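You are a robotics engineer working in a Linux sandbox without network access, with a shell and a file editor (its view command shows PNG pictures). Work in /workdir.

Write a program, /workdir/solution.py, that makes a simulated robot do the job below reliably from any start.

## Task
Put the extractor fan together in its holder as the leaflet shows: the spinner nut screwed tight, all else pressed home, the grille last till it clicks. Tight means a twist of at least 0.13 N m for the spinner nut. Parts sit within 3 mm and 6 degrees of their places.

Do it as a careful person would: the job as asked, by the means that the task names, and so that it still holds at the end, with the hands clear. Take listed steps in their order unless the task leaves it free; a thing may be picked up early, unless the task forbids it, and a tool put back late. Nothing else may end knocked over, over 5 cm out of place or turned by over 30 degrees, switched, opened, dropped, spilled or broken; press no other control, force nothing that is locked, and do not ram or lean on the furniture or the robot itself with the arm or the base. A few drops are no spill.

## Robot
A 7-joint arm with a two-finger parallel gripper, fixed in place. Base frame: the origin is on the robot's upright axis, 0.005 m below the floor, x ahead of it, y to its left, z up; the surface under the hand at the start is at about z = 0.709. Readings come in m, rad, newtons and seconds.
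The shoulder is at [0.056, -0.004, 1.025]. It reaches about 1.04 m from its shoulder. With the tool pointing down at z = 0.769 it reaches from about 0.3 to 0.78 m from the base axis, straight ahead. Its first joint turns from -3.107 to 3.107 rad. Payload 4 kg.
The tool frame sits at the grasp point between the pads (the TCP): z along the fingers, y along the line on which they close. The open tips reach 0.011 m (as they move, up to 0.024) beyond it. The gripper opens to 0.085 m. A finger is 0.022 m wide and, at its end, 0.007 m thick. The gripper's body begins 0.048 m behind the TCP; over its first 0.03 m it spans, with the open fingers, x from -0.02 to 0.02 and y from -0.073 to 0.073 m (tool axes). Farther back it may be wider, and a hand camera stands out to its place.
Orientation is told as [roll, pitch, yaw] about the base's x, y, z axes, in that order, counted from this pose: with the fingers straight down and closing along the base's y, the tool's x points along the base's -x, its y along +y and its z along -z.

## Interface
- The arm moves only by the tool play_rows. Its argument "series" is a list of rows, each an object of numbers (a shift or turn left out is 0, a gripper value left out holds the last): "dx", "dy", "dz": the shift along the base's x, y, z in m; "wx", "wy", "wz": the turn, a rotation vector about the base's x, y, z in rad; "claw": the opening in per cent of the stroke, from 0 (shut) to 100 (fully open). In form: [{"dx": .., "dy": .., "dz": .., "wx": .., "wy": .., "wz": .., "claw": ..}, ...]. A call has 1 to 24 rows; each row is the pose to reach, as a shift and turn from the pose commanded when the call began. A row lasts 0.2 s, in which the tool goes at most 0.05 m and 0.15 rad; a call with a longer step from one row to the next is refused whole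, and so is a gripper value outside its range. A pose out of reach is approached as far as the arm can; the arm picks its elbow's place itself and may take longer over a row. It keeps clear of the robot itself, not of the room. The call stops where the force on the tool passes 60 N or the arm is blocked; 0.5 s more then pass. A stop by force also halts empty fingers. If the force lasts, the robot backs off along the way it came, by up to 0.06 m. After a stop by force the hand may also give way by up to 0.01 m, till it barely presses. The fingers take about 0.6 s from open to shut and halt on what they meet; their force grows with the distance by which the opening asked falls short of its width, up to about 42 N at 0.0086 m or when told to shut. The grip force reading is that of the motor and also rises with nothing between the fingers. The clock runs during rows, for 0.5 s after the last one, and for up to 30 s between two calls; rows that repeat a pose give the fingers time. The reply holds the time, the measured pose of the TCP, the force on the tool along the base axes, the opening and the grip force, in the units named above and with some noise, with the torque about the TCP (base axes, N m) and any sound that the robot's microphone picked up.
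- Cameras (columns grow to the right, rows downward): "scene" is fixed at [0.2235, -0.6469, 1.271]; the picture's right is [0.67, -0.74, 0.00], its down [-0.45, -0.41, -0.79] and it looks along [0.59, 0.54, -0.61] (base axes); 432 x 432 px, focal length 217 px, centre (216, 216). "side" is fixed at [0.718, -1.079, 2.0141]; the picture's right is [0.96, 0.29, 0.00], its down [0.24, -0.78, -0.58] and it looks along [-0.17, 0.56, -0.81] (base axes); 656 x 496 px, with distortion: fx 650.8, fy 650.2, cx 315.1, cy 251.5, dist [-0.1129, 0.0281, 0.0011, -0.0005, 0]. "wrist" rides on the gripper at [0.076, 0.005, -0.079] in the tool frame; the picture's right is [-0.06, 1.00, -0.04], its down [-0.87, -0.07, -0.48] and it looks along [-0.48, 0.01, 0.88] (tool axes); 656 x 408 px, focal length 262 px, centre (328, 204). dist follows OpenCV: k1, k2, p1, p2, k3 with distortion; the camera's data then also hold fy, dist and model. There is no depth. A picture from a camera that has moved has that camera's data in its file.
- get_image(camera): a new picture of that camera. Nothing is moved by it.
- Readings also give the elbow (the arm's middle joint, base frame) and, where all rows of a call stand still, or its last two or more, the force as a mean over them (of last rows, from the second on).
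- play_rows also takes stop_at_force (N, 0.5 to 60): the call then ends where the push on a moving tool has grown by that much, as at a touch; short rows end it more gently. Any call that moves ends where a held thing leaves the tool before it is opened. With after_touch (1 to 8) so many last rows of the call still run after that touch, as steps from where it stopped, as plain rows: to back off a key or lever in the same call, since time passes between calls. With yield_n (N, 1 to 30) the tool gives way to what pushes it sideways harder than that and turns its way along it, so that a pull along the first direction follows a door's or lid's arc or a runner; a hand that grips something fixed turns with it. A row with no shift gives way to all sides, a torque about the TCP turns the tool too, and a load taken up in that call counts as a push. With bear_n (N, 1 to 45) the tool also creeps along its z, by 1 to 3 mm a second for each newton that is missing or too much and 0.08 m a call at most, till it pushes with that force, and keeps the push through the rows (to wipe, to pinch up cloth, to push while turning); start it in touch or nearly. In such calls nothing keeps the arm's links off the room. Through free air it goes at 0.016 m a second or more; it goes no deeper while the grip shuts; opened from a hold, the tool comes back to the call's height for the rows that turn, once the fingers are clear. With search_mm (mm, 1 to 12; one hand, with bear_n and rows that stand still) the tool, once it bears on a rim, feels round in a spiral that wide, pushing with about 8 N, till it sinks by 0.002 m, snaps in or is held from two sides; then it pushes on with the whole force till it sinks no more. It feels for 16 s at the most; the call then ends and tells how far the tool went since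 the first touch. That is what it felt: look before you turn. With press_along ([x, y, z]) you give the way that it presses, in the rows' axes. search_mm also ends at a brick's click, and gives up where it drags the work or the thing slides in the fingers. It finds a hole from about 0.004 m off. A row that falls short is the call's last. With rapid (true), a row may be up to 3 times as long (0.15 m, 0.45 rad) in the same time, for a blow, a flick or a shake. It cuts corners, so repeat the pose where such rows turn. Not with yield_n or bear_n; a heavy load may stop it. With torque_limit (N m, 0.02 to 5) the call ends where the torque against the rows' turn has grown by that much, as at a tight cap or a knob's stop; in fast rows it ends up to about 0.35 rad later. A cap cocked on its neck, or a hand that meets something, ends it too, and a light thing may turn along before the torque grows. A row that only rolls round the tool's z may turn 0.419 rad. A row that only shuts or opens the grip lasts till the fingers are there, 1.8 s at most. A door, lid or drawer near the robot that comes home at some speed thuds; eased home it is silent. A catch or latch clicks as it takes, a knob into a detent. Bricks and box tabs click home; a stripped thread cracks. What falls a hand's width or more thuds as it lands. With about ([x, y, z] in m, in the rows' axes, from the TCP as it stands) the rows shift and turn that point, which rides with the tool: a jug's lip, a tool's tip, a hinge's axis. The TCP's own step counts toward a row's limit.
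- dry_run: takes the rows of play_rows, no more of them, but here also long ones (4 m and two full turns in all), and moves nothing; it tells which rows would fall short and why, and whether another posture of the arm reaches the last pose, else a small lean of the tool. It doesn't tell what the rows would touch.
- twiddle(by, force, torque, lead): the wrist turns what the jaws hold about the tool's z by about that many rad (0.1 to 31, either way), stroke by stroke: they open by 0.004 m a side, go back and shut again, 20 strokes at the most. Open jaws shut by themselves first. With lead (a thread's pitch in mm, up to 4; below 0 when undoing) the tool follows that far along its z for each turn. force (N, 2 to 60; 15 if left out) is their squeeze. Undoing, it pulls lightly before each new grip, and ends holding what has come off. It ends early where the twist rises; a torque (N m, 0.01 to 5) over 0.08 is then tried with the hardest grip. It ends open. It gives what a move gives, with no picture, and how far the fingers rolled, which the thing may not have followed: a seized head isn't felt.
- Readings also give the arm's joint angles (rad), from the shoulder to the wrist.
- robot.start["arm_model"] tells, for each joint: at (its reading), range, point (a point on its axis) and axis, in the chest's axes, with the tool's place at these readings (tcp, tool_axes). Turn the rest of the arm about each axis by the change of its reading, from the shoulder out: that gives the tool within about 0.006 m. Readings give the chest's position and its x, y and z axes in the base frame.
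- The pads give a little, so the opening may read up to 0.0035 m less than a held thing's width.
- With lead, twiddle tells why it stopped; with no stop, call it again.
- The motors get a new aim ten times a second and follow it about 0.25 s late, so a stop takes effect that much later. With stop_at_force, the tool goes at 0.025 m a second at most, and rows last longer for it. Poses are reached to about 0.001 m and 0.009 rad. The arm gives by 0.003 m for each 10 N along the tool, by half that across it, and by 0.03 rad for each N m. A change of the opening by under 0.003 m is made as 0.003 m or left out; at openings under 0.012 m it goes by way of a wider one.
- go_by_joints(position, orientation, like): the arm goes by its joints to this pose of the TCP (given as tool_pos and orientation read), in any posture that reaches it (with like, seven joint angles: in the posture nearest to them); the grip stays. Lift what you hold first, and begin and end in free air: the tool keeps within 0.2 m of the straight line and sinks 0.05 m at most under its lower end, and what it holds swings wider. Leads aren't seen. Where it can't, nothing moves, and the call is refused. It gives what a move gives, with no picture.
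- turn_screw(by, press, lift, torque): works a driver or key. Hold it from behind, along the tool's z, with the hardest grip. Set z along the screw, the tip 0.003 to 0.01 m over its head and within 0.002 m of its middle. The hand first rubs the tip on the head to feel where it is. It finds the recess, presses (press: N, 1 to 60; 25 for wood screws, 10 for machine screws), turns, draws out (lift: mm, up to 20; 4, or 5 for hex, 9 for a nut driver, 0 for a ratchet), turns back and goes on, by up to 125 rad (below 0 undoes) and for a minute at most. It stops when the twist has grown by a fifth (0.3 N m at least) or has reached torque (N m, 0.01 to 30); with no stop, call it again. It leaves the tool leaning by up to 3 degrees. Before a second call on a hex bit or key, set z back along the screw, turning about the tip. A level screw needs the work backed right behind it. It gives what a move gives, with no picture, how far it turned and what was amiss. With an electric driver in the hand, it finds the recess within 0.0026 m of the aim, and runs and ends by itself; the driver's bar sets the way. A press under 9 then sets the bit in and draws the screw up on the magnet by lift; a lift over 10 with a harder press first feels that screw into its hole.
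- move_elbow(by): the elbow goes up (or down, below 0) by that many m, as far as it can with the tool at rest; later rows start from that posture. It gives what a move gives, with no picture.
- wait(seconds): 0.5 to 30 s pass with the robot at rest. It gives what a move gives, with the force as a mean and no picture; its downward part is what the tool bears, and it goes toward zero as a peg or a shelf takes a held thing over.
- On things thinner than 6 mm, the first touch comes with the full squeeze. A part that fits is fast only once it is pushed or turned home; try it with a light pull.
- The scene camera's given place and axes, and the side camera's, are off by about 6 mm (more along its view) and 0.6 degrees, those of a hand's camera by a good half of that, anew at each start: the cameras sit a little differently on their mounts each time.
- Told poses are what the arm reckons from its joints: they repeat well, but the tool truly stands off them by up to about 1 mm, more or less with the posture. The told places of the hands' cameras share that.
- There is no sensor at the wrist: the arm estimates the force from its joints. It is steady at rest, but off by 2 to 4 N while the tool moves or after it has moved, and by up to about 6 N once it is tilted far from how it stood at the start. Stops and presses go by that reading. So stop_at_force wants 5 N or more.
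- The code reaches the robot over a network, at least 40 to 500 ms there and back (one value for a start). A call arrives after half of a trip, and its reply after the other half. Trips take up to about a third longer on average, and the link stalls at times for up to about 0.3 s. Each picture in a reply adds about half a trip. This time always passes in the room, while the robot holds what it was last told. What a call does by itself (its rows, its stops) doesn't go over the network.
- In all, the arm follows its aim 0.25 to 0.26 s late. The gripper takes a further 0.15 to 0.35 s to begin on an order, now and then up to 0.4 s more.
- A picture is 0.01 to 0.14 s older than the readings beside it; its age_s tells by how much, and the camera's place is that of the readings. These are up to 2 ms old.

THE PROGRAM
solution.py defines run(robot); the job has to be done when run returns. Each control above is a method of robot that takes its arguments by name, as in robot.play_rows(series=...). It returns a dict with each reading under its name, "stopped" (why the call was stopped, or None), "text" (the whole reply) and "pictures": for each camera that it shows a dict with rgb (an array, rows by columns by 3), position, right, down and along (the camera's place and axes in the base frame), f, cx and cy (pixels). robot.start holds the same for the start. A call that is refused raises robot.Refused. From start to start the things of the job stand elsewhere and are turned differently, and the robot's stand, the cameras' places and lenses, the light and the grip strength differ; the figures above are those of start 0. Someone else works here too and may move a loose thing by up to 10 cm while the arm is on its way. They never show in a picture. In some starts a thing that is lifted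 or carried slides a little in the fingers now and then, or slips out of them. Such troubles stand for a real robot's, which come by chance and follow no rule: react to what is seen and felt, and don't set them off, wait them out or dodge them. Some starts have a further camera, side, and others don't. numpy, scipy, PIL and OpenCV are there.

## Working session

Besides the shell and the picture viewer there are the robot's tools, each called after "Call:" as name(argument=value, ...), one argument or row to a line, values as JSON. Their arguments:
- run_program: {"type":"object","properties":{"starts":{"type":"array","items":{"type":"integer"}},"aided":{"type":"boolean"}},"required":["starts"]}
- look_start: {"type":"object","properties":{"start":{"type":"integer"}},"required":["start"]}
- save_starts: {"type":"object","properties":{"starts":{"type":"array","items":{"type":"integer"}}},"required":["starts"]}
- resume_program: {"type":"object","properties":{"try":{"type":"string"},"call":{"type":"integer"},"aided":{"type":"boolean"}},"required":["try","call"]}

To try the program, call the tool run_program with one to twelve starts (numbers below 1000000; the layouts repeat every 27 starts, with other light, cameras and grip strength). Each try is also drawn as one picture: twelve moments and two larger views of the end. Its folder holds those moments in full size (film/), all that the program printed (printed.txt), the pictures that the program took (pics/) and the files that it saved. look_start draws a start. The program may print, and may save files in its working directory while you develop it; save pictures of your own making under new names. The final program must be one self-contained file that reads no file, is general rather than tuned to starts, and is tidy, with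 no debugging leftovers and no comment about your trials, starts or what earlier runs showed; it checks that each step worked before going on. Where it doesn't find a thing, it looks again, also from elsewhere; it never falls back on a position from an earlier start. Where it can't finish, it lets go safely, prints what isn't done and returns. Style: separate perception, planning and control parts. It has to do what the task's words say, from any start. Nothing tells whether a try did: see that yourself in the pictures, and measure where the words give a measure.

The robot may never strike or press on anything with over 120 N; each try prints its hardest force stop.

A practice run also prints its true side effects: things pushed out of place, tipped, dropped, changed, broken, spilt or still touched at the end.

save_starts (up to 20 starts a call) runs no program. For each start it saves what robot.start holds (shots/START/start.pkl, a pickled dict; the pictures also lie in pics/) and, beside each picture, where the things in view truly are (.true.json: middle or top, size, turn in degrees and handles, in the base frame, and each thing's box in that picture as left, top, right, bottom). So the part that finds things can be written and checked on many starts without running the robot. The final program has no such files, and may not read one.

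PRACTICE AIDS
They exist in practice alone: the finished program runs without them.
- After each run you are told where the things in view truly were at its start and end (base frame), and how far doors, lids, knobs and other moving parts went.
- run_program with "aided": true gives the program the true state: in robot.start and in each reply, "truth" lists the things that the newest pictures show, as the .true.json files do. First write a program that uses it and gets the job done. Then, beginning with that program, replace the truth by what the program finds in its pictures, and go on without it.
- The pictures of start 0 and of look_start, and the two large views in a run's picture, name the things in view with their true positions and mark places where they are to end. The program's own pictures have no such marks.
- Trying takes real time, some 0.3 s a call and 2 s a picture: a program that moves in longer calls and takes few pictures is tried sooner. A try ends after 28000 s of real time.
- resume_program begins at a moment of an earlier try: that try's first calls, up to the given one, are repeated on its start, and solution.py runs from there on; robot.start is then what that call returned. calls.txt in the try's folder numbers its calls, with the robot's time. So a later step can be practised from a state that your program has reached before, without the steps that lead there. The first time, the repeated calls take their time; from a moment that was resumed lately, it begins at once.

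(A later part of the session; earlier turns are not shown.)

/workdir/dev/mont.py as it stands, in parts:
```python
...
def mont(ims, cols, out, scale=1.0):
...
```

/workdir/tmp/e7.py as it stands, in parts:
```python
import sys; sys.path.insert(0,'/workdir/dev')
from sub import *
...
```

View /workdir/runs/029_start170/film.png

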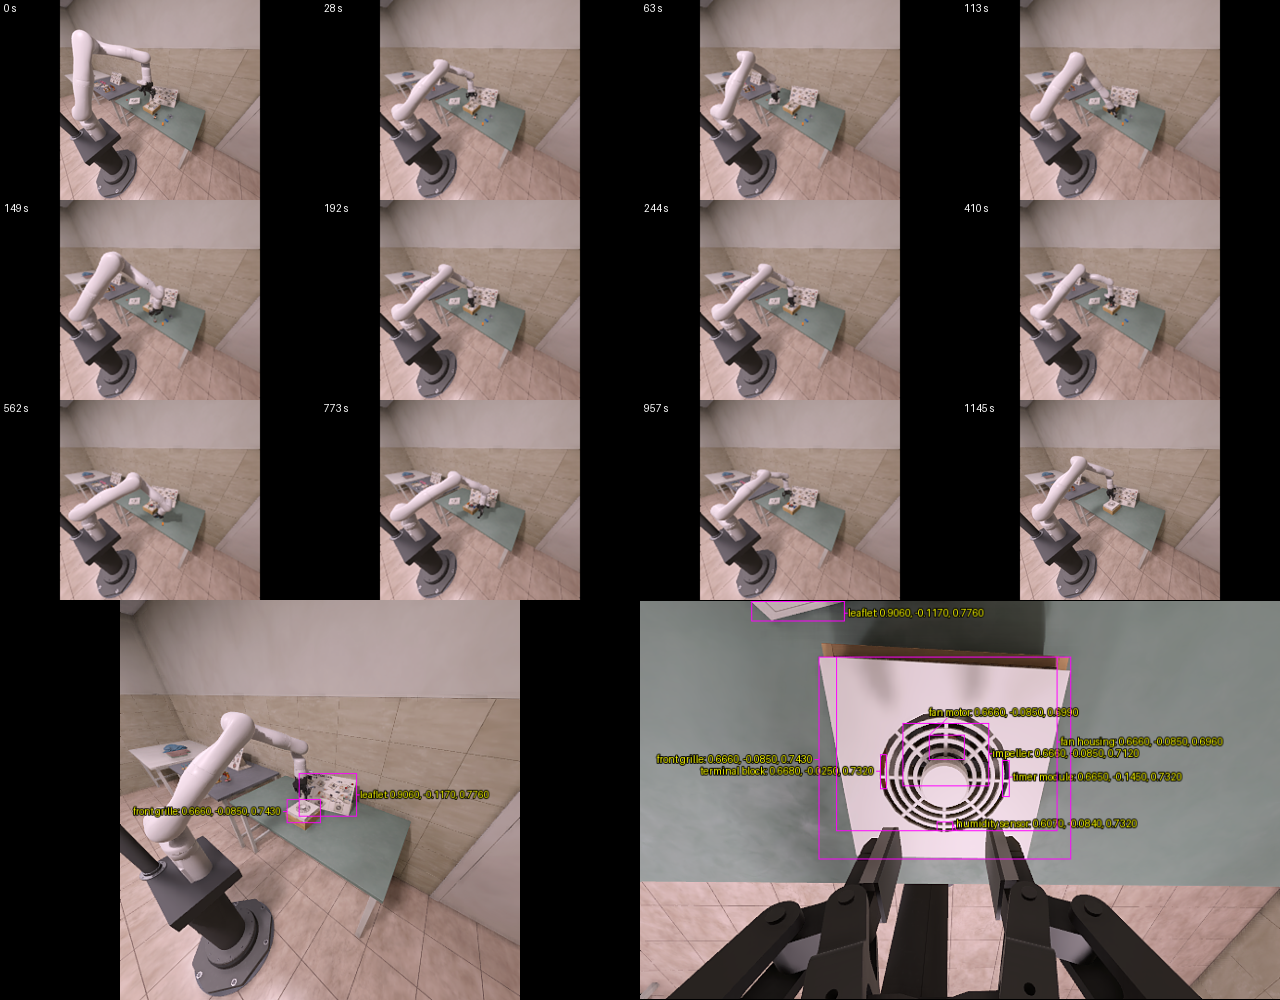

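```bash
cd /workdir && ls runs/029_start170 runs/029_start170/pics | head -30; ls runs/029_start170/pics | tail -8; tail -50 runs/029_start170/calls.txt | cut -c1-150; cat dev/mont.py
```

```text
runs/029_start170:
calls.txt
events.pkl
film
film.png
log.pkl
pics
printed.txt
solution.py
trace.txt

runs/029_start170/pics:
000_scene.json
000_scene.png
000_side.json
000_side.png
000_wrist.json
000_wrist.png
003_wrist.json
003_wrist.png
005_wrist.json
005_wrist.png
007_wrist.json
007_wrist.png
010_wrist.json
010_wrist.png
012_wrist.json
012_wrist.png
014_wrist.json
014_wrist.png
538_wrist.json
538_wrist.png
541_wrist.json
541_wrist.png
545_wrist.json
545_wrist.png
549_wrist.json
549_wrist.png
467 1078.5 s play_rows
468 1079.3 s play_rows
469 1080.3 s play_rows
470 1081.1 s play_rows
471 1082.0 s play_rows
472 1084.2 s play_rows
473 1085.8 s play_rows
474 1086.7 s play_rows
475 1088.3 s play_rows
476 1089.3 s play_rows
477 1090.5 s play_rows
478 1091.3 s go_by_joints
479 1092.1 s play_rows
480 1094.8 s play_rows
481 1095.8 s play_rows
482 1096.7 s play_rows
483 1097.7 s play_rows
484 1099.9 s play_rows
485 1101.4 s play_rows
486 1102.4 s play_rows
487 1103.4 s play_rows
488 1105.0 s play_rows
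489 1107.3 s go_by_joints
490 1107.4 s get_image
491 1112.2 s go_by_joints
492 1112.2 s get_image
493 1114.7 s play_rows
494 1118.6 s go_by_joints
495 1118.7 s get_image
496 1121.8 s play_rows
497 1123.6 s play_rows
498 1123.7 s get_image
499 1125.3 s play_rows
500 1126.8 s go_by_joints
501 1128.2 s go_by_joints
502 1128.3 s get_image
503 1131.1 s play_rows
504 1131.9 s play_rows
505 1132.7 s play_rows
506 1133.5 s play_rows
507 1135.4 s play_rows
508 1136.6 s play_rows
509 1137.4 s play_rows
510 1138.3 s play_rows
511 1139.1 s play_rows
512 1140.5 s play_rows
513 1141.3 s play_rows
514 1143.3 s play_rows
515 1144.2 s play_rows
516 1145.2 s play_rows
import sys, cv2, numpy as np
def mont(ims, cols, out, scale=1.0):
    h=max(i.shape[0] for i in ims); w=max(i.shape[1] for i in ims)
    rows=(len(ims)+cols-1)//cols
    M=np.zeros((rows*h,cols*w,3),np.uint8)
    for k,i in enumerate(ims):
        if i.ndim==2: i=np.dstack([i]*3)
        M[k//cols*h:k//cols*h+i.shape[0],k%cols*w:k%cols*w+i.shape[1]]=i
    if scale!=1: M=cv2.resize(M,None,fx=scale,fy=scale,interpolation=cv2.INTER_AREA if scale<1 else cv2.INTER_CUBIC)
    cv2.imwrite(out,M)
if __name__=='__main__':
    out,cols,scale=sys.argv[1],int(sys.argv[2]),float(sys.argv[3])
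    ims=[]
    for f in sys.argv[4:]:
        i=cv2.imread(f)
        if i is None: continue
        cv2.putText(i,f[-32:],(3,14),0,0.45,(0,255,255),1); ims.append(i)
    mont(ims,cols,out,scale)
```

```bash
cd /workdir && cat > dev/faces.py <<'E'
"""faces.py RUNPREFIX [k]: the view just before the sensor goes in (k-th last long spell without pictures)"""
import sys,glob,cv2,os,numpy as np
sys.path.insert(0,'/workdir/dev'); from mont import mont
ims=[]; k=int(sys.argv[2]) if len(sys.argv)>2 else 1
for d in sorted(glob.glob(f'/workdir/runs/{sys.argv[1]}*')):
    fs=sorted(glob.glob(d+'/pics/*_wrist.png'),key=lambda f:int(os.path.basename(f).split('_')[0])); n=[int(os.path.basename(f).split('_')[0]) for f in fs]
    i=[j for j in range(len(n)-1) if n[j+1]-n[j]>=20][-k]
    im=cv2.imread(fs[i])[0:330,100:560].copy(); cv2.putText(im,d[-3:]+' pic %d'%n[i],(3,16),0,0.55,(0,255,255),2); ims.append(im)
mont(ims,3,'/workdir/tmp/faces.png')
E
python3 dev/faces.py 029
```

```text
(no output)
```

View /workdir/tmp/faces.png

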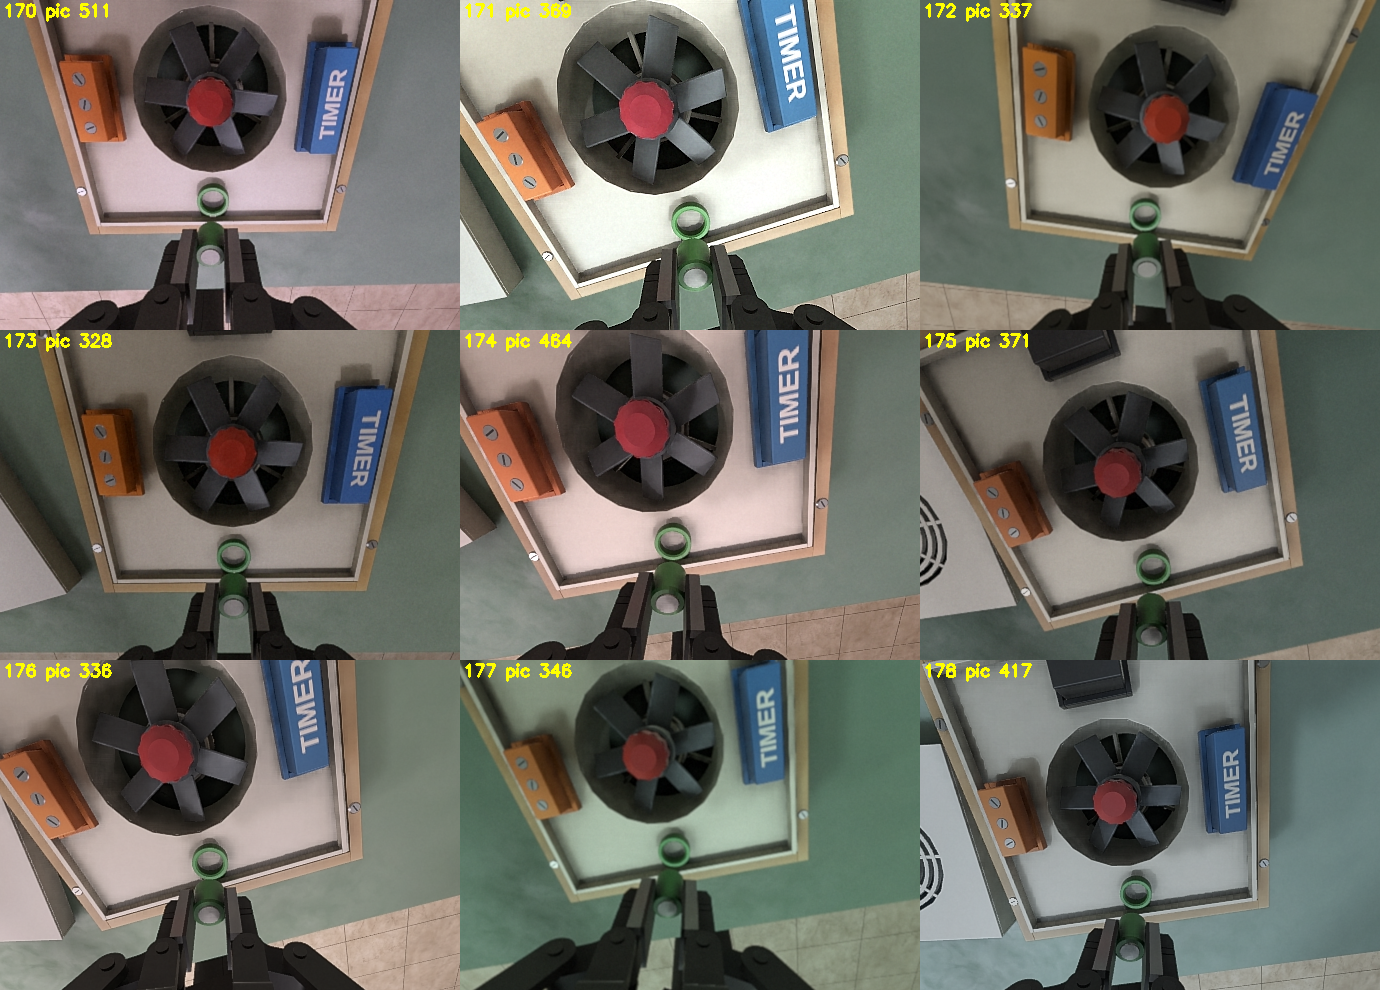

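```bash
cd /workdir; cat src/a_head.py src/b_models.py
```

```text
"""Assemble the extractor fan in its holder, in the order of the leaflet.

Sections: geometry, models, perception, planning, control, and the job itself.
Poses are 4 x 4 matrices in the base frame; lengths are metres unless marked as mm.
"""
import itertools
import re
from contextlib import suppress
from copy import copy
from dataclasses import dataclass, field
from functools import cached_property, lru_cache

import cv2
import numpy as np
from scipy.ndimage import gaussian_filter, maximum_filter
from scipy.optimize import least_squares
from scipy.spatial.transform import Rotation


class Setback(Exception):
    """A step did not work out; the job looks afresh and tries again."""


class Impasse(Exception):
    """The job cannot go on."""


class Refusal(Setback):
    """The robot would not carry out a call."""


# ======================================================================================
# Geometry
# ======================================================================================

MM = 0.001
X, Y, Z = np.eye(3)
TOOL_DOWN = np.diag([-1.0, 1.0, -1.0, 1.0])


def frame(axes=None, origin=(0, 0, 0)):
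    pose = np.eye(4)
    if axes is not None:
        pose[:3, :3] = axes
    pose[:3, 3] = origin
    return pose


def shift(vector):
    return frame(origin=vector)


def turn(rotvec):
    return frame(cv2.Rodrigues(np.asarray(rotvec, float))[0])


def rotvec_of(pose):
    return Rotation.from_matrix(pose[:3, :3]).as_rotvec()


def inverse(pose):
    return np.linalg.inv(pose)


def apply(pose, points):
    return np.asarray(points) @ pose[:3, :3].T + pose[:3, 3]


def norm(vectors):
    return np.linalg.norm(vectors, axis=-1)


def unit(vectors):
    return vectors / np.maximum(norm(vectors), 1e-12)[..., None]


def wrap(angle, period=2 * np.pi):
    return (angle + period / 2) % period - period / 2


def all_round(count):
    return np.linspace(0, 2 * np.pi, count, endpoint=False)


def heading(vector):
    return float(np.arctan2(vector[1], vector[0]))


def angle_between(a, b):
    return float(np.arccos(np.clip(a @ b, -1, 1)))


def turned(pose, rotvec, pivot=None):
    """The pose turned about a base-frame axis through the pivot (its own origin by default)."""
    pivot = pose[:3, 3] if pivot is None else pivot
    return shift(pivot) @ turn(rotvec) @ shift(-pivot) @ pose


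def lifted(pose, rise):
    return shift(rise * Z) @ pose


def apart(a, b):
    """Distance and angle between two poses."""
    return float(norm(a[:3, 3] - b[:3, 3])), float(norm(rotvec_of(a @ inverse(b))))


class Block:
    """A box, given by its half sizes and its pose."""

    def __init__(self, half, pose):
        self.half, self.pose, self.round = np.asarray(half, float), pose, False

    def distance(self, points):
        excess = np.abs((points - self.pose[:3, 3]) @ self.pose[:3, :3]) - self.half
        return norm(np.maximum(excess, 0)) + np.minimum(excess.max(-1), 0)

    def rings(self):
        corners = np.array([[1, 1, 1], [-1, 1, 1], [-1, -1, 1], [1, -1, 1]]) * self.half
        return apply(self.pose, corners * [1, 1, -1]), apply(self.pose, corners)


class Drum:
    """An upright cylinder or blunt cone."""

    def __init__(self, radii, levels, at):
        self.radii, self.levels, self.at, self.round = radii, levels, np.asarray(at, float), True

    def distance(self, points):
        z = points[..., 2]
        out = norm(points[..., :2] - self.at) - np.interp(z, self.levels, self.radii)
        over = np.maximum(self.levels[0] - z, z - self.levels[1])
        return np.hypot(np.maximum(out, 0), np.maximum(over, 0)) + np.minimum(np.maximum(out, over), 0)

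    def rings(self):
        angles = all_round(40)
        circle = np.c_[np.cos(angles), np.sin(angles), 0 * angles]
        return [circle * r + [*self.at, z] for r, z in zip(self.radii, self.levels)]


class Shape:
    """Solids less holes. The bulk is further shapes that take up room, but show no edges to go by."""

    def __init__(self, solids, holes=(), bulk=()):
        self.solids, self.holes, self.bulk = list(solids), list(holes), list(bulk)

    def distance(self, points):
        """Signed distance of the points from the surface."""
        distance = np.min([piece.distance(points) for piece in self.solids], axis=0)
        for hole in self.holes:
            distance = np.maximum(distance, -hole.distance(points))
        return np.min([distance] + [shape.distance(points) for shape in self.bulk], axis=0)

    @cached_property
    def corners(self):
        rings = [ring for piece in self.solids for ring in piece.rings()]
        return np.vstack(rings + [shape.corners for shape in self.bulk])

    @cached_property
    def radius(self):
        return float(norm(self.corners).max())

    @cached_property
    def edges(self):
        """Samples along the edges: points, directions, both faces' normals, and if creased."""
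        samples = []

        def add(start, end, first, second, creased):
            length = norm(end - start)
            count = max(1, round(length / max(2.5 * MM, length / 20)))
            for share in (np.arange(count) + 0.5) / count:
                samples.append((start + share * (end - start), unit(end - start), first, second, creased))

        for piece in self.solids + self.holes:
            low, high = piece.rings()
            solid = piece in self.solids
            sides = unit(np.cross(np.roll(low, -1, 0) - low, high - low)) * (1 if solid else -1)
            up = unit(high.mean(0) - low.mean(0))
            for i, side in enumerate(sides):
                for ring, face in ((high, up), (low, -up)):
                    if i % max(1, round(2.5 * MM / norm(ring[1] - ring[0]))) == 0 or not piece.round:
                        add(ring[i], ring[(i + 1) % len(sides)], side, face, True)
                if solid:
                    add(low[i], high[i], side, sides[i - 1], not piece.round)
        return [np.array(column) for column in zip(*samples)]

    @cached_property
    def skin(self):
        """Samples on the faces: points, normals, and the number of the solid that they lie on."""
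        samples = []
        for number, piece in enumerate(self.solids):
            low, high = piece.rings()
            up = unit(high.mean(0) - low.mean(0))
            for i in range(0, len(low), 4 if piece.round else 1):
                side = unit(np.cross(low[i] - low[i - 1], high[i] - low[i]))
                for across, share in itertools.product([0.5] if piece.round else [0.2, 0.5, 0.8], (0.3, 0.72)):
                    foot, top = (ring[i] + across * (ring[i - 1] - ring[i]) for ring in (low, high))
                    samples += [(low.mean(0) + share * (foot - low.mean(0)), -up, number),
                                (high.mean(0) + share * (top - high.mean(0)), up, number)]
                    if norm(top - foot) > 2.5 * MM or not piece.round:
                        samples.append((foot + share * (top - foot), side, number))
        points, normals, numbers = (np.array(column) for column in zip(*samples))
        outer = self.distance(points + 0.5 * MM * normals) > 0.3 * MM
        return points[outer], normals[outer], numbers[outer]

    def hides(self, points, eye, depth):
        """Whether the shape blocks the first stretch of the way from each point to the eye."""
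        steps = np.geomspace(1.2 * MM, depth, 18)
        probes = points[:, None] + unit(eye - points)[:, None] * steps[:, None]
        return (self.distance(probes) < -0.2 * MM).any(1)

    def visible_edges(self, eye):
        points, along, first, second, creased = self.edges
        one, other = ((eye - points) * first).sum(1) > 0, ((eye - points) * second).sum(1) > 0
        seen = np.flatnonzero((one != other) | (one & creased))
        seen = seen[~self.hides(points[seen], eye, self.radius)]
        return points[seen], along[seen]

    def visible_skin(self, eye):
        points, normals, numbers = self.skin
        seen = np.flatnonzero((unit(eye - points) * normals).sum(1) > 0.3)
        seen = seen[~self.hides(points[seen], eye, self.radius)]
        return points[seen], numbers[seen]


# ======================================================================================
# Models: the kit, the hand and the arm
# ======================================================================================

@dataclass(frozen=True)
class Part:
    """A part in mm of the kit's drawing. Its origin is the middle of its foot, z up as fitted."""
    name: str
    colours: tuple          # of its solids, the one that it is found by first
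    body: tuple             # length, width and height of its main body
    height: float
    seat: tuple             # where its origin ends, from the middle of the housing's plate
    entry: float            # how far it sinks from the mouth of its seat
    symmetry: int           # in how many turns about z it fits; 0 for any
    hold_width: float       # what the fingers close on for fitting it ...
    hold_above: float       # ... and the height on it that their tips stay above


MOTOR = Part("motor", ("orange", "metal"), (40, 40, 36), 70, (0, 0, -60), 19, 0, 6, 36)
IMPELLER = Part("impeller", ("grey",), (30, 30, 25), 25, (0, 0, -23), 33, 0, 30, 11)
NUT = Part("spinner nut", ("red",), (25.5, 25.5, 18), 18, (0, 0, 2), 8.5, 0, 25.5, 1)
TIMER = Part("timer module", ("blue",), (54, 16, 22), 22, (66.3, 0, 0), 7, 2, 16, 7.5)
TERMINAL = Part("terminal block", ("orange",), (40, 16, 19.5), 20, (-66.3, 0, 0), 7, 2, 16, 7.5)
CAPACITOR = Part("capacitor", ("black",), (34, 16, 22), 22, (0, 66.3, 0), 7, 2, 16, 7.5)
SENSOR = Part("humidity sensor", ("green",), (16, 16, 22), 22, (0, -66.3, 0), 7, 0, 16, 7.5)
GRILLE = Part("grille", ("white",), (176, 176, 28), 44, (0, 0, 0), 8, 4, 40, 28)
LEAFLET_ORDER = (MOTOR, IMPELLER, NUT, TIMER, TERMINAL, CAPACITOR, SENSOR, GRILLE)
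PLUG_INS = (TIMER, TERMINAL, CAPACITOR, SENSOR)
HELD_BY_HUB = (IMPELLER, GRILLE)
PLATE_HEIGHT = 65.2         # of the housing's plate over the table
HOLDER_HALF = 98
DUCT_RADIUS = 46.3
THREAD_PITCH = 1.25


def levelled(part, pose):
    """The pose, turned the least to an attitude in which the part can rest."""
    up = pose[2, :3]
    ups = [Z] if part is GRILLE else [Z, -Z]
    if part not in (IMPELLER, GRILLE):
        ups += [X, -X, Y, -Y] if part.symmetry else [turn(Z * heading(up))[:3, 0]]
    nearest = pose[:3, :3] @ max(ups, key=up.dot)
    return turned(pose, unit(np.cross(nearest, Z)) * angle_between(nearest, Z))


@dataclass(frozen=True)
class Kit:
    """The kit's shapes at a scale: metres per mm of the drawing, across and upwards."""
    wide: float = MM
    tall: float = MM

    def metres(self, points):
        return np.asarray(points, float) * (self.wide, self.wide, self.tall)

    def block(self, half_x, half_y, low, high, at=(0, 0)):
        return Block(self.metres((half_x, half_y, (high - low) / 2)),
                     shift(self.metres((*at, (low + high) / 2))))

    def drum(self, radius, low, high, at=(0, 0), top_radius=None):
        radii = (radius * self.wide, (top_radius or radius) * self.wide)
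        return Drum(radii, (low * self.tall, high * self.tall), np.multiply(at, self.wide))

    def seat(self, part):
        """The part's pose in the housing when it is home."""
        crosswise = part in (TIMER, TERMINAL)
        return shift(self.metres(part.seat)) @ turn(Z * np.pi / 2 * crosswise)

    def middle(self, part):
        return self.metres((0, 0, part.body[2] / 2))

    def span(self, part):
        """How far the part reaches from the middle of its body."""
        return float(norm(self.shape(part).corners - self.middle(part)).max())

    def resting(self, part, attitude, place):
        """The part's pose with that attitude, its middle over the place and its lowest point on it."""
        attitude = frame(attitude[:3, :3])
        lowest = apply(attitude, self.shape(part).corners)[:, 2].min()
        return shift(place - [*apply(attitude, self.middle(part))[:2], lowest]) @ attitude

    def socket(self, part, grow):
        half = np.array(part.body[:2]) / 2 + grow
        if part is SENSOR:
            return self.drum(half[0], 0, part.entry, part.seat[:2])
        return self.block(*(half if part is CAPACITOR else half[::-1]), 0, part.entry, part.seat[:2])

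    @cached_property
    def housing(self):
        """The housing in its holder; its edges are those of the sockets and the motor's cup."""
        solids = [self.socket(part, 3.4) for part in PLUG_INS] + [self.drum(23.4, -60, -41)]
        holes = [self.socket(part, 0.5) for part in PLUG_INS] + [self.drum(20.4, -60, -41)]
        rim = Shape([self.block(85.3, 85.3, 0, 7.7)], [self.block(82.5, 82.5, -9, 20)])
        holder = Shape([self.block(HOLDER_HALF, HOLDER_HALF, -PLATE_HEIGHT, 0)],
                       [self.drum(DUCT_RADIUS, -2 * PLATE_HEIGHT, PLATE_HEIGHT)])
        return Shape(solids, holes, bulk=[rim, holder])

    @lru_cache(maxsize=None)
    def shape(self, part):
        length, width, height = part.body
        if part is MOTOR:
            band, shaft = self.drum(20, 11, 25), self.drum(2.7, 36, 70)
            return Shape([band, self.drum(20, 0, 11), self.drum(20, 25, 36), shaft])
        if part is IMPELLER:
            slope = self.metres((0, 7.9, 4.5))
            blade = shift(self.metres((29, 0, 6))) @ turn(X * np.arctan2(slope[2], slope[1]))
            blades = [Block((14 * self.wide, norm(slope), 0.7 * MM), turn(Z * k * np.pi / 3) @ blade)
                      for k in range(6)]
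            return Shape([self.drum(15, 0, 24.5)] + blades, [self.drum(3.4, 0, 24.5)])
        if part is NUT:
            cone = self.drum(12.6, 12.8, 18, top_radius=7.2)
            return Shape([self.drum(12.8, 0, 12.8), cone], [self.drum(3.2, 0, 12)])
        if part is SENSOR:
            bevel, dot = self.drum(7.9, 20, 21.2, top_radius=6.8), self.drum(4.7, 21.2, 22)
            return Shape([self.drum(7.9, 0, 20), bevel, dot])
        if part is GRILLE:
            return Shape([self.block(88, 88, 0, 28)], bulk=[Shape([self.drum(20, 28, 44)])])
        return Shape([self.block(length / 2, width / 2, 0, height)])


FULL_GAP = 0.0852
PAD_HALF_WIDTH = 0.011
PAD_GIVE = 0.4 * MM
JOINT_MARGINS = np.array([0, 0, 0, 0, 0.2, 0.06, 0.35])             # kept from the ends of their ranges
JOINT_STIFFNESS = np.array([850, 850, 850, 850, 350, 350, 350])     # N m per radian
TOOL_GIVE = np.array([0.15, 0.15, 0.3]) * MM                        # per newton, pointing down


def tool_axes(yaw, pitch=0.0):
    """The tool pointing down, then pitched about its closing axis; the camera is opposite the yaw."""
    return turn(Z * yaw) @ turn(Y * pitch) @ TOOL_DOWN


def tip_reach(gap):
    """How far the fingertips stand beyond the TCP: they swing on links."""
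    return float(np.sqrt(0.0575 ** 2 - (gap / 2 - 0.0057) ** 2)) - 0.033


def hand_blocks(gap):
    """Boxes round fingers, body, cameras and wrist in the tool frame; the pads come first."""
    tip, side = tip_reach(gap), gap / 2

    def link(start, end, half_width, half_thickness):
        start, end = np.array([0, *start]), np.array([0, *end])
        along = unit(end - start)
        return Block((half_width, half_thickness, norm(end - start) / 2 + half_thickness),
                     frame(np.c_[X, np.cross(along, X), along], (start + end) / 2))

    pivot, knuckle = (side + 0.0075, tip - 0.0445), (side + 0.0255, tip - 0.051)
    swing = np.arctan2(pivot[1] + 0.0775, pivot[0] - 0.0132) - 0.99
    crank = (0.0306 + 0.0317 * np.cos(swing), -0.0835 + 0.0317 * np.sin(swing))
    finger = [link((side + 0.0037, tip - 0.0037), (side + 0.0037, tip - 0.034), PAD_HALF_WIDTH, 0.0037),
              link((side + 0.008, tip - 0.018), (side + 0.013, tip - 0.042), 0.008, 0.005),
              link(pivot, knuckle, 0.0135, 0.0065), link((0.0132, -0.0775), pivot, 0.0195, 0.0065),
              link(knuckle, crank, 0.0135, 0.0065)]
    blocks = [Block(piece.half, half_turn @ piece.pose)
              for piece in finger for half_turn in (np.eye(4), turn(Z * np.pi))]
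    body = [((0.030, 0.040, 0.014), (0, 0, -0.079)), ((0.038, 0.038, 0.028), (0, 0, -0.120)),
            ((0.018, 0.019, 0.018), (0.086, 0, -0.092)), ((0.030, 0.046, 0.016), (0.050, 0, -0.160)),
            ((0.011, 0.020, 0.019), (-0.047, 0, -0.121)), ((0.044, 0.044, 0.105), (0, 0, -0.250))]
    return blocks + [Block(half, shift(centre)) for half, centre in body]


@lru_cache(maxsize=None)
def hand_points(gap_mm):
    """Points on the hand's surface, and the room to leave round each of them."""
    points, room = [], []
    for index, block in enumerate(hand_blocks(gap_mm * MM)):
        spacing, margin = (0.006, 0.001) if index < 4 else (0.012, 0.003) if index < 10 else (0.02, 0.006)
        axes = [np.linspace(-1, 1, int(np.ceil(2 * half / spacing)) + 1) for half in block.half]
        grid = np.array(list(itertools.product(*axes)))
        grid = grid[np.abs(grid).max(1) == 1]
        points.append(apply(block.pose, grid * block.half))
        room.append(np.full(len(grid), margin))
    return np.vstack(points), np.concatenate(room)


class Kinematics:
    """The arm with its elbow straight up: tells which tool poses it takes comfortably."""

    def __init__(self, start):
        model = start["arm_model"]
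        joints = np.array(model["point"]) + start["chest position"]
        self.shoulder = np.array([*joints[0, :2], joints[1, 2]])
        self.upper, self.fore = norm(joints[3] - self.shoulder), norm(joints[5] - joints[3])
        self.hand = norm(np.add(model["tcp"], start["chest position"]) - joints[5])
        self.limits = np.array(model["range"])[:, 1]
        self.chain = list(zip(joints, np.array(model["axis"]), model["at"]))
        self.first_tool = frame(np.transpose(model["tool_axes"]), np.add(model["tcp"], start["chest position"]))

    def tool_at(self, angles):
        tool = self.first_tool
        for (point, axis, first), angle in zip(self.chain[::-1], angles[::-1]):
            tool = turned(tool, axis * (angle - first), point)
        return tool

    def azimuth(self, point):
        return heading(point[:2] - self.shoulder[:2])

    def wrist(self, tool):
        return tool[:3, 3] - self.hand * tool[:3, 2] - self.shoulder

    def slack(self, tool):
        """How much farther the arm could stretch."""
        return self.upper + self.fore - 0.006 - norm(self.wrist(tool))

    def posture(self, tool):
        """Joint angles for the pose, or None if it is out of reach or near a joint's limit."""
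        wrist = self.wrist(tool)
        span = norm(wrist)
        if self.slack(tool) < 0 or span < 0.28 or norm(wrist[:2]) < 0.2:
            return None
        bend = np.arccos((span ** 2 - self.upper ** 2 - self.fore ** 2) / (2 * self.upper * self.fore))
        lean = np.arccos(wrist[2] / span) - np.arcsin(self.fore * np.sin(bend) / span)
        rest = inverse(turn(Z * heading(wrist)) @ turn(Y * (lean + bend))) @ tool
        roll = np.arctan2(rest[1, 2], rest[0, 2])
        pitch = np.arccos(np.clip(rest[2, 2], -1, 1))
        spin = np.arctan2(rest[2, 1], -rest[2, 0]) + np.pi
        if abs(roll) > 1.9:
            roll, pitch, spin = wrap(roll + np.pi), -pitch, spin + np.pi
        angles = np.array([heading(wrist), lean, 0, bend, -roll, pitch, wrap(-spin)])
        return angles if abs(pitch) > 0.2 and (np.abs(angles) < self.limits - JOINT_MARGINS).all() else None

    def jacobian(self, angles):
        """For each joint, the TCP's shift and turn per radian."""
        here = self.tool_at(angles)
        nudged = (self.tool_at(angles + step) for step in 1e-4 * np.eye(7))
        return np.array([[*(pose - here)[:3, 3], *rotvec_of(pose @ inverse(here))] for pose in nudged]) / 1e-4

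    def give(self, angles, force):
        """The shift and turn by which the springy arm lets a force push the TCP off its aim."""
        jacobian = self.jacobian(angles)
        bent = (jacobian[:, :3] @ force / JOINT_STIFFNESS) @ jacobian
        return bent[:3] + TOOL_GIVE * force, bent[3:]

    def within_limits(self, angles):
        return np.clip(angles, 0.05 - self.limits, self.limits - 0.05)

    def shifted(self, angles, offset):
        """The joint angles, changed at shoulder and elbow so as to shift the TCP by the offset."""
        goal = self.tool_at(angles)[:3, 3] + offset
        for _ in range(4):
            slopes = self.jacobian(angles)[:, :3] * np.c_[[1, 1, 0, 1, 0, 0, 0]]
            error = goal - self.tool_at(angles)[:3, 3]
            step = slopes @ np.linalg.solve(slopes.T @ slopes + 3e-3 * np.eye(3), error)
            angles = self.within_limits(angles + step)
        return angles

    def squared(self, angles):
        """The joint angles, changed at the wrist so that the fingers close level."""
        for _ in range(4):
            across = self.tool_at(angles)[:3, 1]
            slopes = np.cross(self.jacobian(angles)[:, 3:], across)[:, 2] * (0, 0, 0, 0, 1, 1, 1)
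            angles = self.within_limits(angles - slopes * across[2] / (slopes @ slopes + 0.05))
        return angles

    def route(self, start, goal, loaded=False, depth=4):
        """Postures to go by, so that the tool neither dips nor swings wide, nor rolls a load over sideways."""
        tools = np.array([self.tool_at(angles) for angles in np.linspace(start, goal, 9)])
        path, rolls = tools[:, :3, 3], np.abs(tools[:, 2, 1])
        line = np.linspace(path[0], path[-1], 9)
        dips = path[:, 2].min() < line[:, 2].min() - 0.015
        swings = norm(path - line).max() > 0.05 + 0.15 * norm(path[-1] - path[0])
        rolls_over = loaded and rolls.max() > max(0.25, rolls[0] + 0.05, rolls[-1] + 0.05)
        if depth == 0 or not (dips or swings or rolls_over):
            return [goal]
        middle = self.squared((start + goal) / 2) if loaded else (start + goal) / 2
        middle = self.shifted(middle, line[4] - self.tool_at(middle)[:3, 3])
        return self.route(start, middle, loaded, depth - 1) + self.route(middle, goal, loaded, depth - 1)
```

```bash
cd /workdir && cat src/d_planning.py src/e_control.py
```

```text
# ======================================================================================
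# Planning
# ======================================================================================

SIGHT = np.array([-np.sin(0.35), 0, np.cos(0.35)])      # from the camera past the fingertips, in tool axes
HOVER = 0.055
DETOURS = (((), 0), ((0.5,), 0.04), ((0,), 0.05), ((0, 1), 0.05),      # where on a way to rise, and how far
           ((0, 0.5, 1), 0.1), ((0, 0.3, 0.7, 1), 0.17))


@dataclass
class Move:
    """Take a part and bring it to the target pose."""
    approach: np.ndarray    # the tool in the part's frame before the fingers shut ...
    hold: np.ndarray        # ... and once the pads have squared the part up
    width: float
    opening: float
    target: np.ndarray
    mounts: bool = False


def flips_needed(pose):
    return round(angle_between(pose[:3, 2], Z) / (np.pi / 2))


class Planner:
    """Chooses poses for looking, gripping and putting down that are in reach and touch nothing."""

    def __init__(self, kinematics, scene, eye):
        self.kinematics, self.scene, self.eye = kinematics, scene, eye
        self.failed_grips = []

    @property
    def travel_level(self):
        """The height over which nothing stands but the backdrop."""
        return self.scene.housing[2, 3] + 22 * self.scene.kit.tall + 0.018

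    def clearance(self, points, poses):
        """Each point's distance, up to 3 cm, from the backdrop and the scene with the parts at the poses."""
        table = self.scene.table
        over_backdrop = points[:, 2] - table.level - table.values(self.scene.backdrop, points)
        return np.minimum(over_backdrop, self.scene.distance(points, poses))

    def hand_fits(self, tool, gap, poses, margin=0.0):
        points, room = hand_points(round(gap / MM))
        return bool((self.clearance(apply(tool, points), poses) > room + margin).all())

    def reaches(self, tool, rise):
        return all(self.kinematics.posture(lifted(tool, height)) is not None for height in (0, rise))

    def way(self, joints, goal, gap, load=None):
        """Postures that lead from the joint angles to the goal pose, with the hand and its load clear."""
        end, poses = self.kinematics.posture(goal), self.scene.poses()
        if end is None:
            raise Setback("a pose is out of reach")

        def room(angles):
            points = hand_points(round(gap / MM))[0]
            points = points if load is None else np.vstack([points, load])
            return self.clearance(apply(self.kinematics.tool_at(angles), points), poses).min()

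        needed, ways = min(0.015, room(joints) - 0.003, room(end) - 0.003), []
        for shares, rise in DETOURS:
            stops = [self.kinematics.shifted(joints + share * (end - joints), rise * Z) for share in shares]
            postures = [angles for leg in zip([joints] + stops, stops + [end])
                        for angles in self.kinematics.route(*leg, loaded=load is not None)]
            path = [angles for a, b in zip([joints] + postures, postures)
                    for angles in np.linspace(a, b, 3 + int(np.abs(b - a) @ (30, 30, 15, 20, 10, 10, 4)))]
            ways.append((min(map(room, path)), postures))
            if ways[-1][0] > needed:
                break
        return max(ways, key=lambda way: way[0])[1]

    def viewpoint(self, target, direction, distance, joints, yaws=None):
        """A tool pose from which the camera sees the target from about that direction and distance."""
        options = []
        for yaw, pitch in itertools.product(yaws or all_round(24), np.arange(-0.5, 0.85, 0.1)):
            axes = tool_axes(yaw, pitch)
            sight, eye = axes[:3, :3] @ SIGHT, axes[:3, :3] @ self.eye
            lowest = apply(axes, hand_points(85)[0])[:, 2].min()
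            length = max(distance, (self.travel_level - lowest + eye[2] - target[2]) / -sight[2])
            tool = shift(target - length * sight - eye) @ axes
            if (angles := self.kinematics.posture(tool)) is not None:
                cost = angle_between(sight, direction) + 0.04 * np.abs(angles - joints).sum() + length - distance
                options.append((cost, tool, target - np.outer(np.arange(0.02, 0.2, 0.01), sight)))
        if options:
            costs, tools, rays = (np.array(column) for column in zip(*options))
            hidden = self.scene.kit.housing.distance(apply(inverse(self.scene.housing), rays)).min(1) < 0.01
            for tool in tools[np.argsort(costs + 0.6 * hidden)]:
                if self.hand_fits(tool, FULL_GAP, self.scene.poses(), 0.008):
                    return tool
        raise Setback("there is no way to look at it")

    def poke(self, point, gap, yaws):
        """A tool pose with the fingertips pressing on the point, as upright as the arm's reach allows."""
        for pitch, yaw in itertools.product((0, 0.15, -0.15, 0.3, -0.3, 0.45, -0.45, 0.6, -0.6), yaws):
            from_tips = np.sign(pitch) * PAD_HALF_WIDTH, 0, PAD_GIVE - tip_reach(gap)
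            tool = shift(point) @ tool_axes(yaw, pitch) @ shift(from_tips)
            if self.reaches(tool, HOVER) and self.hand_fits(lifted(tool, 5 * MM), gap, self.scene.poses()):
                return tool
        raise Setback("the fingertips cannot get there")

    def next_move(self, part):
        """The first of the fewest moves that get a part into its seat: by way of the table if it lies askew."""
        seatings = self.seatings(part)

        def first_move(pose, restagings):
            flips = flips_needed(levelled(part, pose))
            if flips > restagings:
                return None
            if restagings == 0:
                return self.mounting(part, pose, seatings)
            moves = itertools.islice(self.restagings(part, pose, flips == restagings), 60)
            return next((move for move in moves if first_move(move.target, restagings - 1)), None)

        pose = self.scene.loose[part]
        straight = part is GRILLE or self.scene.on_table(part, pose) or self.scene.in_mouth(part, pose)
        for count in (0, 1, 2, 3) if straight else (1, 2, 3, 0):
            if best := first_move(pose, count):
                return best
        raise Setback("there is no way to take it")

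    def opening(self, part, pose, hold, width, plays=(0.018, 0.011, 0.006)):
        """The widest gap at which the hand can come down round the part at the pose, or None."""
        poses = {**self.scene.poses(), part: pose}
        for gap in (min(width + play, FULL_GAP) for play in plays):
            if all(self.hand_fits(lifted(pose @ hold, rise), gap, poses) for rise in (0, 0.008, 0.016)):
                return gap
        return None

    def opening_to_take(self, part, pose, hold, width):
        """The gap with which to take the part by that hold, or None if the hand cannot or has failed to."""
        tool = pose @ hold
        failed = any(np.less(apart(tool, grip), (0.008, 0.15)).all() for grip in self.failed_grips)
        return self.opening(part, pose, hold, width) if self.reaches(tool, HOVER) and not failed else None

    def seats_well(self, part, seat, hold, width):
        rise = self.travel_level - seat[2, 3]
        return self.reaches(seat @ hold, rise) and self.opening(part, seat, hold, width, [0.007]) is not None

    def seatings(self, part):
        """The holds and seat poses of the plainest kind that works: straight down across the part, if it can."""
        kit, boxy = self.scene.kit, part.symmetry == 2
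        seats = [self.scene.seat(part) @ turn(Z * angle) for angle in all_round(part.symmetry or 12)]
        leans = [0] if part is NUT else (0, 0.15, 0.3, 0.45)
        for lean, lengthwise in itertools.product(leans, range(1 + boxy)):
            width = (part.body[0] if lengthwise else part.hold_width) * kit.wide
            tips = part.hold_above * kit.tall + 2.2 * MM + PAD_HALF_WIDTH * np.sin(lean)
            holds = [shift(tips * Z) @ tool_axes(step * np.pi / 12, pitch) @ shift(-tip_reach(width) * Z)
                     for step in range(6 * lengthwise, 24, 12 if boxy else 1) for pitch in {lean, -lean}]
            if any(self.seats_well(part, seats[0], hold, width) for hold in holds):
                return [(hold, width, seat) for hold in holds for seat in seats]
        raise Setback("the hand cannot get to its seat")

    def mounting(self, part, pose, seatings):
        """The move of an upright part to its seat in which the hand turns least, or None."""
        def cost(seating):
            tools = pose @ seating[0], seating[2] @ seating[0]
            first, last = (wrap(heading(tool[:, 0]) - self.kinematics.azimuth(tool[:, 3])) for tool in tools)
            return 1.5 * abs(first - last) + abs(last)

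        openings = {}
        for hold, width, seat in sorted(seatings, key=cost):
            if id(hold) not in openings:
                openings[id(hold)] = self.opening_to_take(part, pose, hold, width)
            if openings[id(hold)] and self.seats_well(part, seat, hold, width):
                return Move(hold, hold, width, openings[id(hold)], seat, mounts=True)
        return None

    def pinches(self, part, pose):
        """Ways to close the fingers level on the resting part: direction, width, and how far off its middle."""
        sizes, middle = self.scene.kit.metres(part.body), np.zeros(3)
        if part.symmetry == 2:
            level = [k for k in range(3) if abs(pose[2, k]) < 0.5]
            return [(sign * pose[:3, k], sizes[k], share * sizes[0] * X) for k in level for sign in (1, -1)
                    for share in ((0, 0.33, -0.33) if k and 0 in level else [0])]
        if flips_needed(pose) == 1:
            ways = [(unit(np.cross(pose[:3, 2], Z)), sizes[0], middle)]
            ways += [(pose[:3, 2], sizes[2], pose[2, :3] * 0.015 * (part is MOTOR))]
            return [(sign * across, width, aside) for across, width, aside in ways for sign in (1, -1)]
        width = part.hold_width * self.scene.kit.wide if part is GRILLE else sizes[0]
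        return [(turn(Z * yaw)[:3, 0], width, middle) for yaw in all_round(12)]

    def hold_for(self, part, axes, width, aside, ups):
        """The hold with those axes in the part's frame, as deep as the fingertips may go with each way up."""
        kit = self.scene.kit
        tips = kit.middle(part) + aside + 0.007 * axes[:, 2]
        for up in ups:
            lowest = (kit.shape(part).corners @ up).min()
            floor = part.hold_above * kit.tall if part in HELD_BY_HUB else lowest
            overhang = PAD_HALF_WIDTH * abs(axes[:, 0] @ up) + (width / 2 + 0.013) * abs(axes[:, 1] @ up)
            tips = tips + up * max(0.0, floor + 2 * MM + overhang - tips @ up)
        return frame(axes, tips - tip_reach(width) * axes[:, 2])

    def slants(self, part, pose, across, width):
        """Turns of the hand off a pinch that the pads will undo as they shut: for cramped places."""
        if part in HELD_BY_HUB:
            return []
        height = np.ptp(apply(pose, self.scene.kit.shape(part).corners)[:, 2])
        rolls = [roll for roll in (0.13, -0.13, 0.26, -0.26) if (width + 0.013) * abs(roll) < height - 6 * MM]
        skews = (0.25, -0.25, 0.5, -0.5) if width < 1.2 * self.scene.kit.span(part) else ()
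        return [roll * np.cross(across, Z) for roll in rolls] + [skew * Z for skew in skews]

    def restagings(self, part, pose, flipping):
        """Moves that put the part on a free spot, if flipping a quarter turn nearer to upright; the best first."""
        grips, level = [], levelled(part, pose)
        to_part, middle = level[:3, :3].T, self.scene.kit.middle(part)
        backs = [0] if self.scene.on_table(part, pose) else (0, 3 * MM, 6 * MM)
        pitches = (0.48, 0.62, 0.95, 1.09) if flipping else (0, 0.2, 0.35, 0.5, 0.65, 0.8, 0.95, 1.1)
        for (across, width, aside), side in itertools.product(self.pinches(part, level), (1, -1)):
            attitude = turn(-side * flipping * across * np.pi / 2) @ level
            on_end = part.symmetry == 2 and abs(attitude[2, 0]) > 0.5
            if flipping and (flips_needed(attitude) >= flips_needed(level) or on_end):
                continue
            ups = level[2, :3], attitude[2, :3]
            slants = [np.zeros(3)] + ([] if flipping else self.slants(part, level, across, width))
            for pitch, slant, back in itertools.product(pitches, slants, backs):
                axes = turn(slant) @ tool_axes(heading(across) - np.pi / 2, side * pitch)
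                approach = self.hold_for(part, to_part @ axes[:3, :3], width, aside, ups) @ shift(-back * Z)
                hold = turned(approach, -to_part @ slant, middle + aside)
                cost = pitch + 8 * norm(slant) + 4 * width + 30 * norm(aside) + 100 * back
                grips.append((cost, approach, hold, width, attitude))
        for _, approach, hold, width, attitude in sorted(grips, key=lambda grip: grip[0]):
            if opening := self.opening_to_take(part, pose, approach, width):
                for target in itertools.islice(self.set_downs(part, attitude, hold, width, pose @ approach), 20):
                    yield Move(approach, hold, width, opening, target)

    def barest_spot(self):
        """The spot in easy reach that is farthest from anything that is not table."""
        table = self.scene.table
        easy = np.abs(norm(table.cells[..., :2] - self.kinematics.shoulder[:2]) - 0.48) < 0.11
        room = cv2.distanceTransform(np.uint8(grown(grown(table.empty, 1), -1)), cv2.DIST_L2, 3)
        return table.cells[easy][room[easy].argmax()]

    def free_spots(self, part, near):
        """Spots on the table in easy reach with room round them, the best first."""
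        scene, table = self.scene, self.scene.table
        cells = table.cells[::5, ::5].reshape(-1, 3)
        inland = cv2.distanceTransform(np.uint8(table.top & (scene.backdrop == 0)), cv2.DIST_L2, 3)
        things = scene.things({other: pose for other, pose in scene.loose.items() if other is not part})
        room = np.min([shape.distance(apply(inverse(pose), cells + 0.008 * Z)) for shape, pose in things], 0)
        room = np.minimum(room, table.values(inland, cells) * table.CELL) - scene.kit.span(part)
        radius = norm(cells[:, :2] - self.kinematics.shoulder[:2])
        cramped, awkward = np.maximum(0.06 - room, 0), np.maximum(abs(radius - 0.5) - 0.1, 0)
        costs = norm(cells[:, :2] - near[:2]) + 5 * cramped + 3 * awkward
        spots = []
        for index in np.argsort(costs):
            if room[index] > 0.012 and len(spots) < 8 and all(norm(cells[index] - spot) > 0.05 for spot in spots):
                spots.append(cells[index])
        return spots

    def set_downs(self, part, attitude, hold, width, tool):
        """Poses on the table in that attitude, but for the yaw, to which the part can go from the tool pose."""
        start = self.kinematics.posture(tool)
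        for spot in self.free_spots(part, tool[:3, 3]):
            targets = [self.scene.kit.resting(part, turn(Z * yaw) @ attitude, spot) for yaw in all_round(12)]
            targets = [target for target in targets if self.reaches(target @ hold, HOVER)]
            if start is not None:
                targets.sort(key=lambda target: np.abs(self.kinematics.posture(target @ hold) - start).sum())
            yield from (target for target in targets if self.opening(part, target, hold, width, [0.014]))


# ======================================================================================
# Control
# ======================================================================================

class Arm:
    """Motions of the arm and the fingers, with the newest readings."""

    def __init__(self, robot):
        self.robot = robot
        self.kinematics = Kinematics(robot.start)
        self.sounds = []
        self.held_gap = None
        self.read(robot.start)
        self.camera = inverse(self.pose) @ camera_of(robot.start["pictures"]["wrist"])

    def read(self, reply):
        axes = Rotation.from_euler("xyz", reply["orientation"]).as_matrix()
        self.pose = frame(axes, reply["tool_pos"]) @ TOOL_DOWN
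        self.joints = np.array(reply["joint angles"])
        self.force = np.array(reply["force"])
        self.gap = reply["finger_gap"]
        self.stopped = reply["stopped"]
        self.sounds += re.findall(r"heard: (.*)", reply["text"])

    @property
    def height(self):
        return self.pose[2, 3]

    def call(self, control, **arguments):
        try:
            reply = getattr(self.robot, control)(**arguments)
        except self.robot.Refused as refusal:
            raise Refusal(f"{control} was refused: {refusal}") from None
        self.read(reply)
        if self.held_gap and (self.gap < 0.4 * self.held_gap or "left the tool" in (self.stopped or "")):
            self.held_gap = None
            raise Setback("it left the fingers")
        return reply

    def move_by(self, offset=(0, 0, 0), rotvec=(0, 0, 0), step=0.035, turn_step=0.12, gap=None, **options):
        """Go in a straight line, at a step per row. Tells whether something stopped the move."""
        motion = np.r_[offset, rotvec]
        count = max(1, int(np.ceil(max(norm(motion[:3]) / step, norm(motion[3:]) / turn_step))))
        claw = {} if gap is None else {"claw": float(np.clip(100 * gap / FULL_GAP, 0, 100))}
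        for done in range(0, count, 24):
            rows = [dict(zip(("dx", "dy", "dz", "wx", "wy", "wz"), (motion * (row + 1) / count).tolist()), **claw)
                    for row in range(min(24, count - done))]
            self.call("play_rows", series=rows, **options)
            if self.stopped:
                return True
        return False

    def move_to(self, target, share=1.0, **options):
        offset, rotvec = target[:3, 3] - self.pose[:3, 3], rotvec_of(target @ inverse(self.pose))
        return self.move_by(share * offset, share * rotvec, **options)

    def expect_at(self, target, tolerance=0.004):
        distance, angle = apart(self.pose, target)
        if distance > tolerance or angle > 0.06:
            raise Setback(f"the hand ended {distance / MM:.0f} mm short of its aim")

    def settle_at(self, target, tolerance=0.35 * MM):
        """Close in on a pose in free air. Small moves overshoot, so each goes part of the way."""
        for _ in range(4):
            if norm(self.pose[:2, 3] - target[:2, 3]) < tolerance and apart(self.pose, target)[1] < 0.008:
                return
            self.move_to(target, share=0.5 if apart(self.pose, target)[0] < 2 * MM else 1.0)

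    def swing(self, postures, target):
        """Go by the joints through the postures; the last of them is that of the target pose."""
        for angles in postures[:-1]:
            self.swing_to(angles, self.kinematics.tool_at(angles))
        self.swing_to(postures[-1], target)

    def swing_to(self, angles, pose, splits=3):
        """One move by the joints; where the robot finds no way, it is halved, and at last goes straight."""
        orientation = Rotation.from_matrix((pose @ TOOL_DOWN)[:3, :3]).as_euler("xyz")
        try:
            self.call("go_by_joints", position=pose[:3, 3].tolist(), orientation=orientation.tolist(),
                      like=angles.tolist())
        except Refusal:
            if splits:
                middle = (self.joints + angles) / 2
                self.swing_to(middle, self.kinematics.tool_at(middle), splits - 1)
                self.swing_to(angles, pose, splits - 1)
            else:
                self.move_to(pose)
        self.expect_at(pose, 0.02)

    def feel_down(self, depth, force=6, step=0.002):
        """Go down until something pushes back that hard. Tells whether anything did."""
        return self.move_by(-depth * Z, step=step, stop_at_force=force)

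    def add_load(self, force):
        """Move the aim so that the force on the blocked tool grows by that much."""
        self.move_by(*self.kinematics.give(self.joints, -force), step=0.005)

    def press_down(self, force, unloaded):
        """Push straight down, harder and harder, up to that force."""
        for _ in range(10):
            lack = force * Z - (self.force - unloaded)
            if lack[2] < 2.5:
                return
            self.add_load(np.clip(lack * (0.7, 0.7, 1), -11, 11))

    def press_hard(self, unloaded):
        """Push down firmly, and then, until something has snapped, as hard as the robot will."""
        self.press_down(30, unloaded)
        for _ in range(3):
            before = self.height
            if not self.heard_snap():
                self.call("play_rows", series=[{"dz": 0.0}] * 8, bear_n=45, press_along=[0, 0, -1])
            if self.height > before - 1.5 * MM:
                return

    def heard_snap(self):
        return any("snap" in sound or "click" in sound for sound in self.sounds)

    def feel_round(self, push, radius_mm):
        """Bear down and feel round in a spiral for a hole."""
        self.call("play_rows", series=[{"dz": 0.0}] * 2, bear_n=push, search_mm=radius_mm, press_along=[0, 0, -1])

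    def ease_off(self, unloaded):
        """Give way to what pushes on the hand, until the force is near its unloaded reading."""
        for _ in range(5):
            push = self.force - unloaded - 2 * Z
            if norm(push) < 4.5:
                return
            self.add_load(-0.7 * push)

    def set_gap(self, gap):
        self.held_gap = None
        self.move_by(gap=gap)

    def grip(self, width):
        """Shut the fingers on something of about that width."""
        self.set_gap(0)
        if abs(self.gap - width) > max(2.5 * MM, 0.12 * width):
            raise Setback(f"the fingers shut to {self.gap / MM:.1f} mm instead of {width / MM:.1f} mm")
        self.held_gap = self.gap

    def picture(self):
        return self.robot.get_image(camera="wrist")["pictures"]["wrist"]
```

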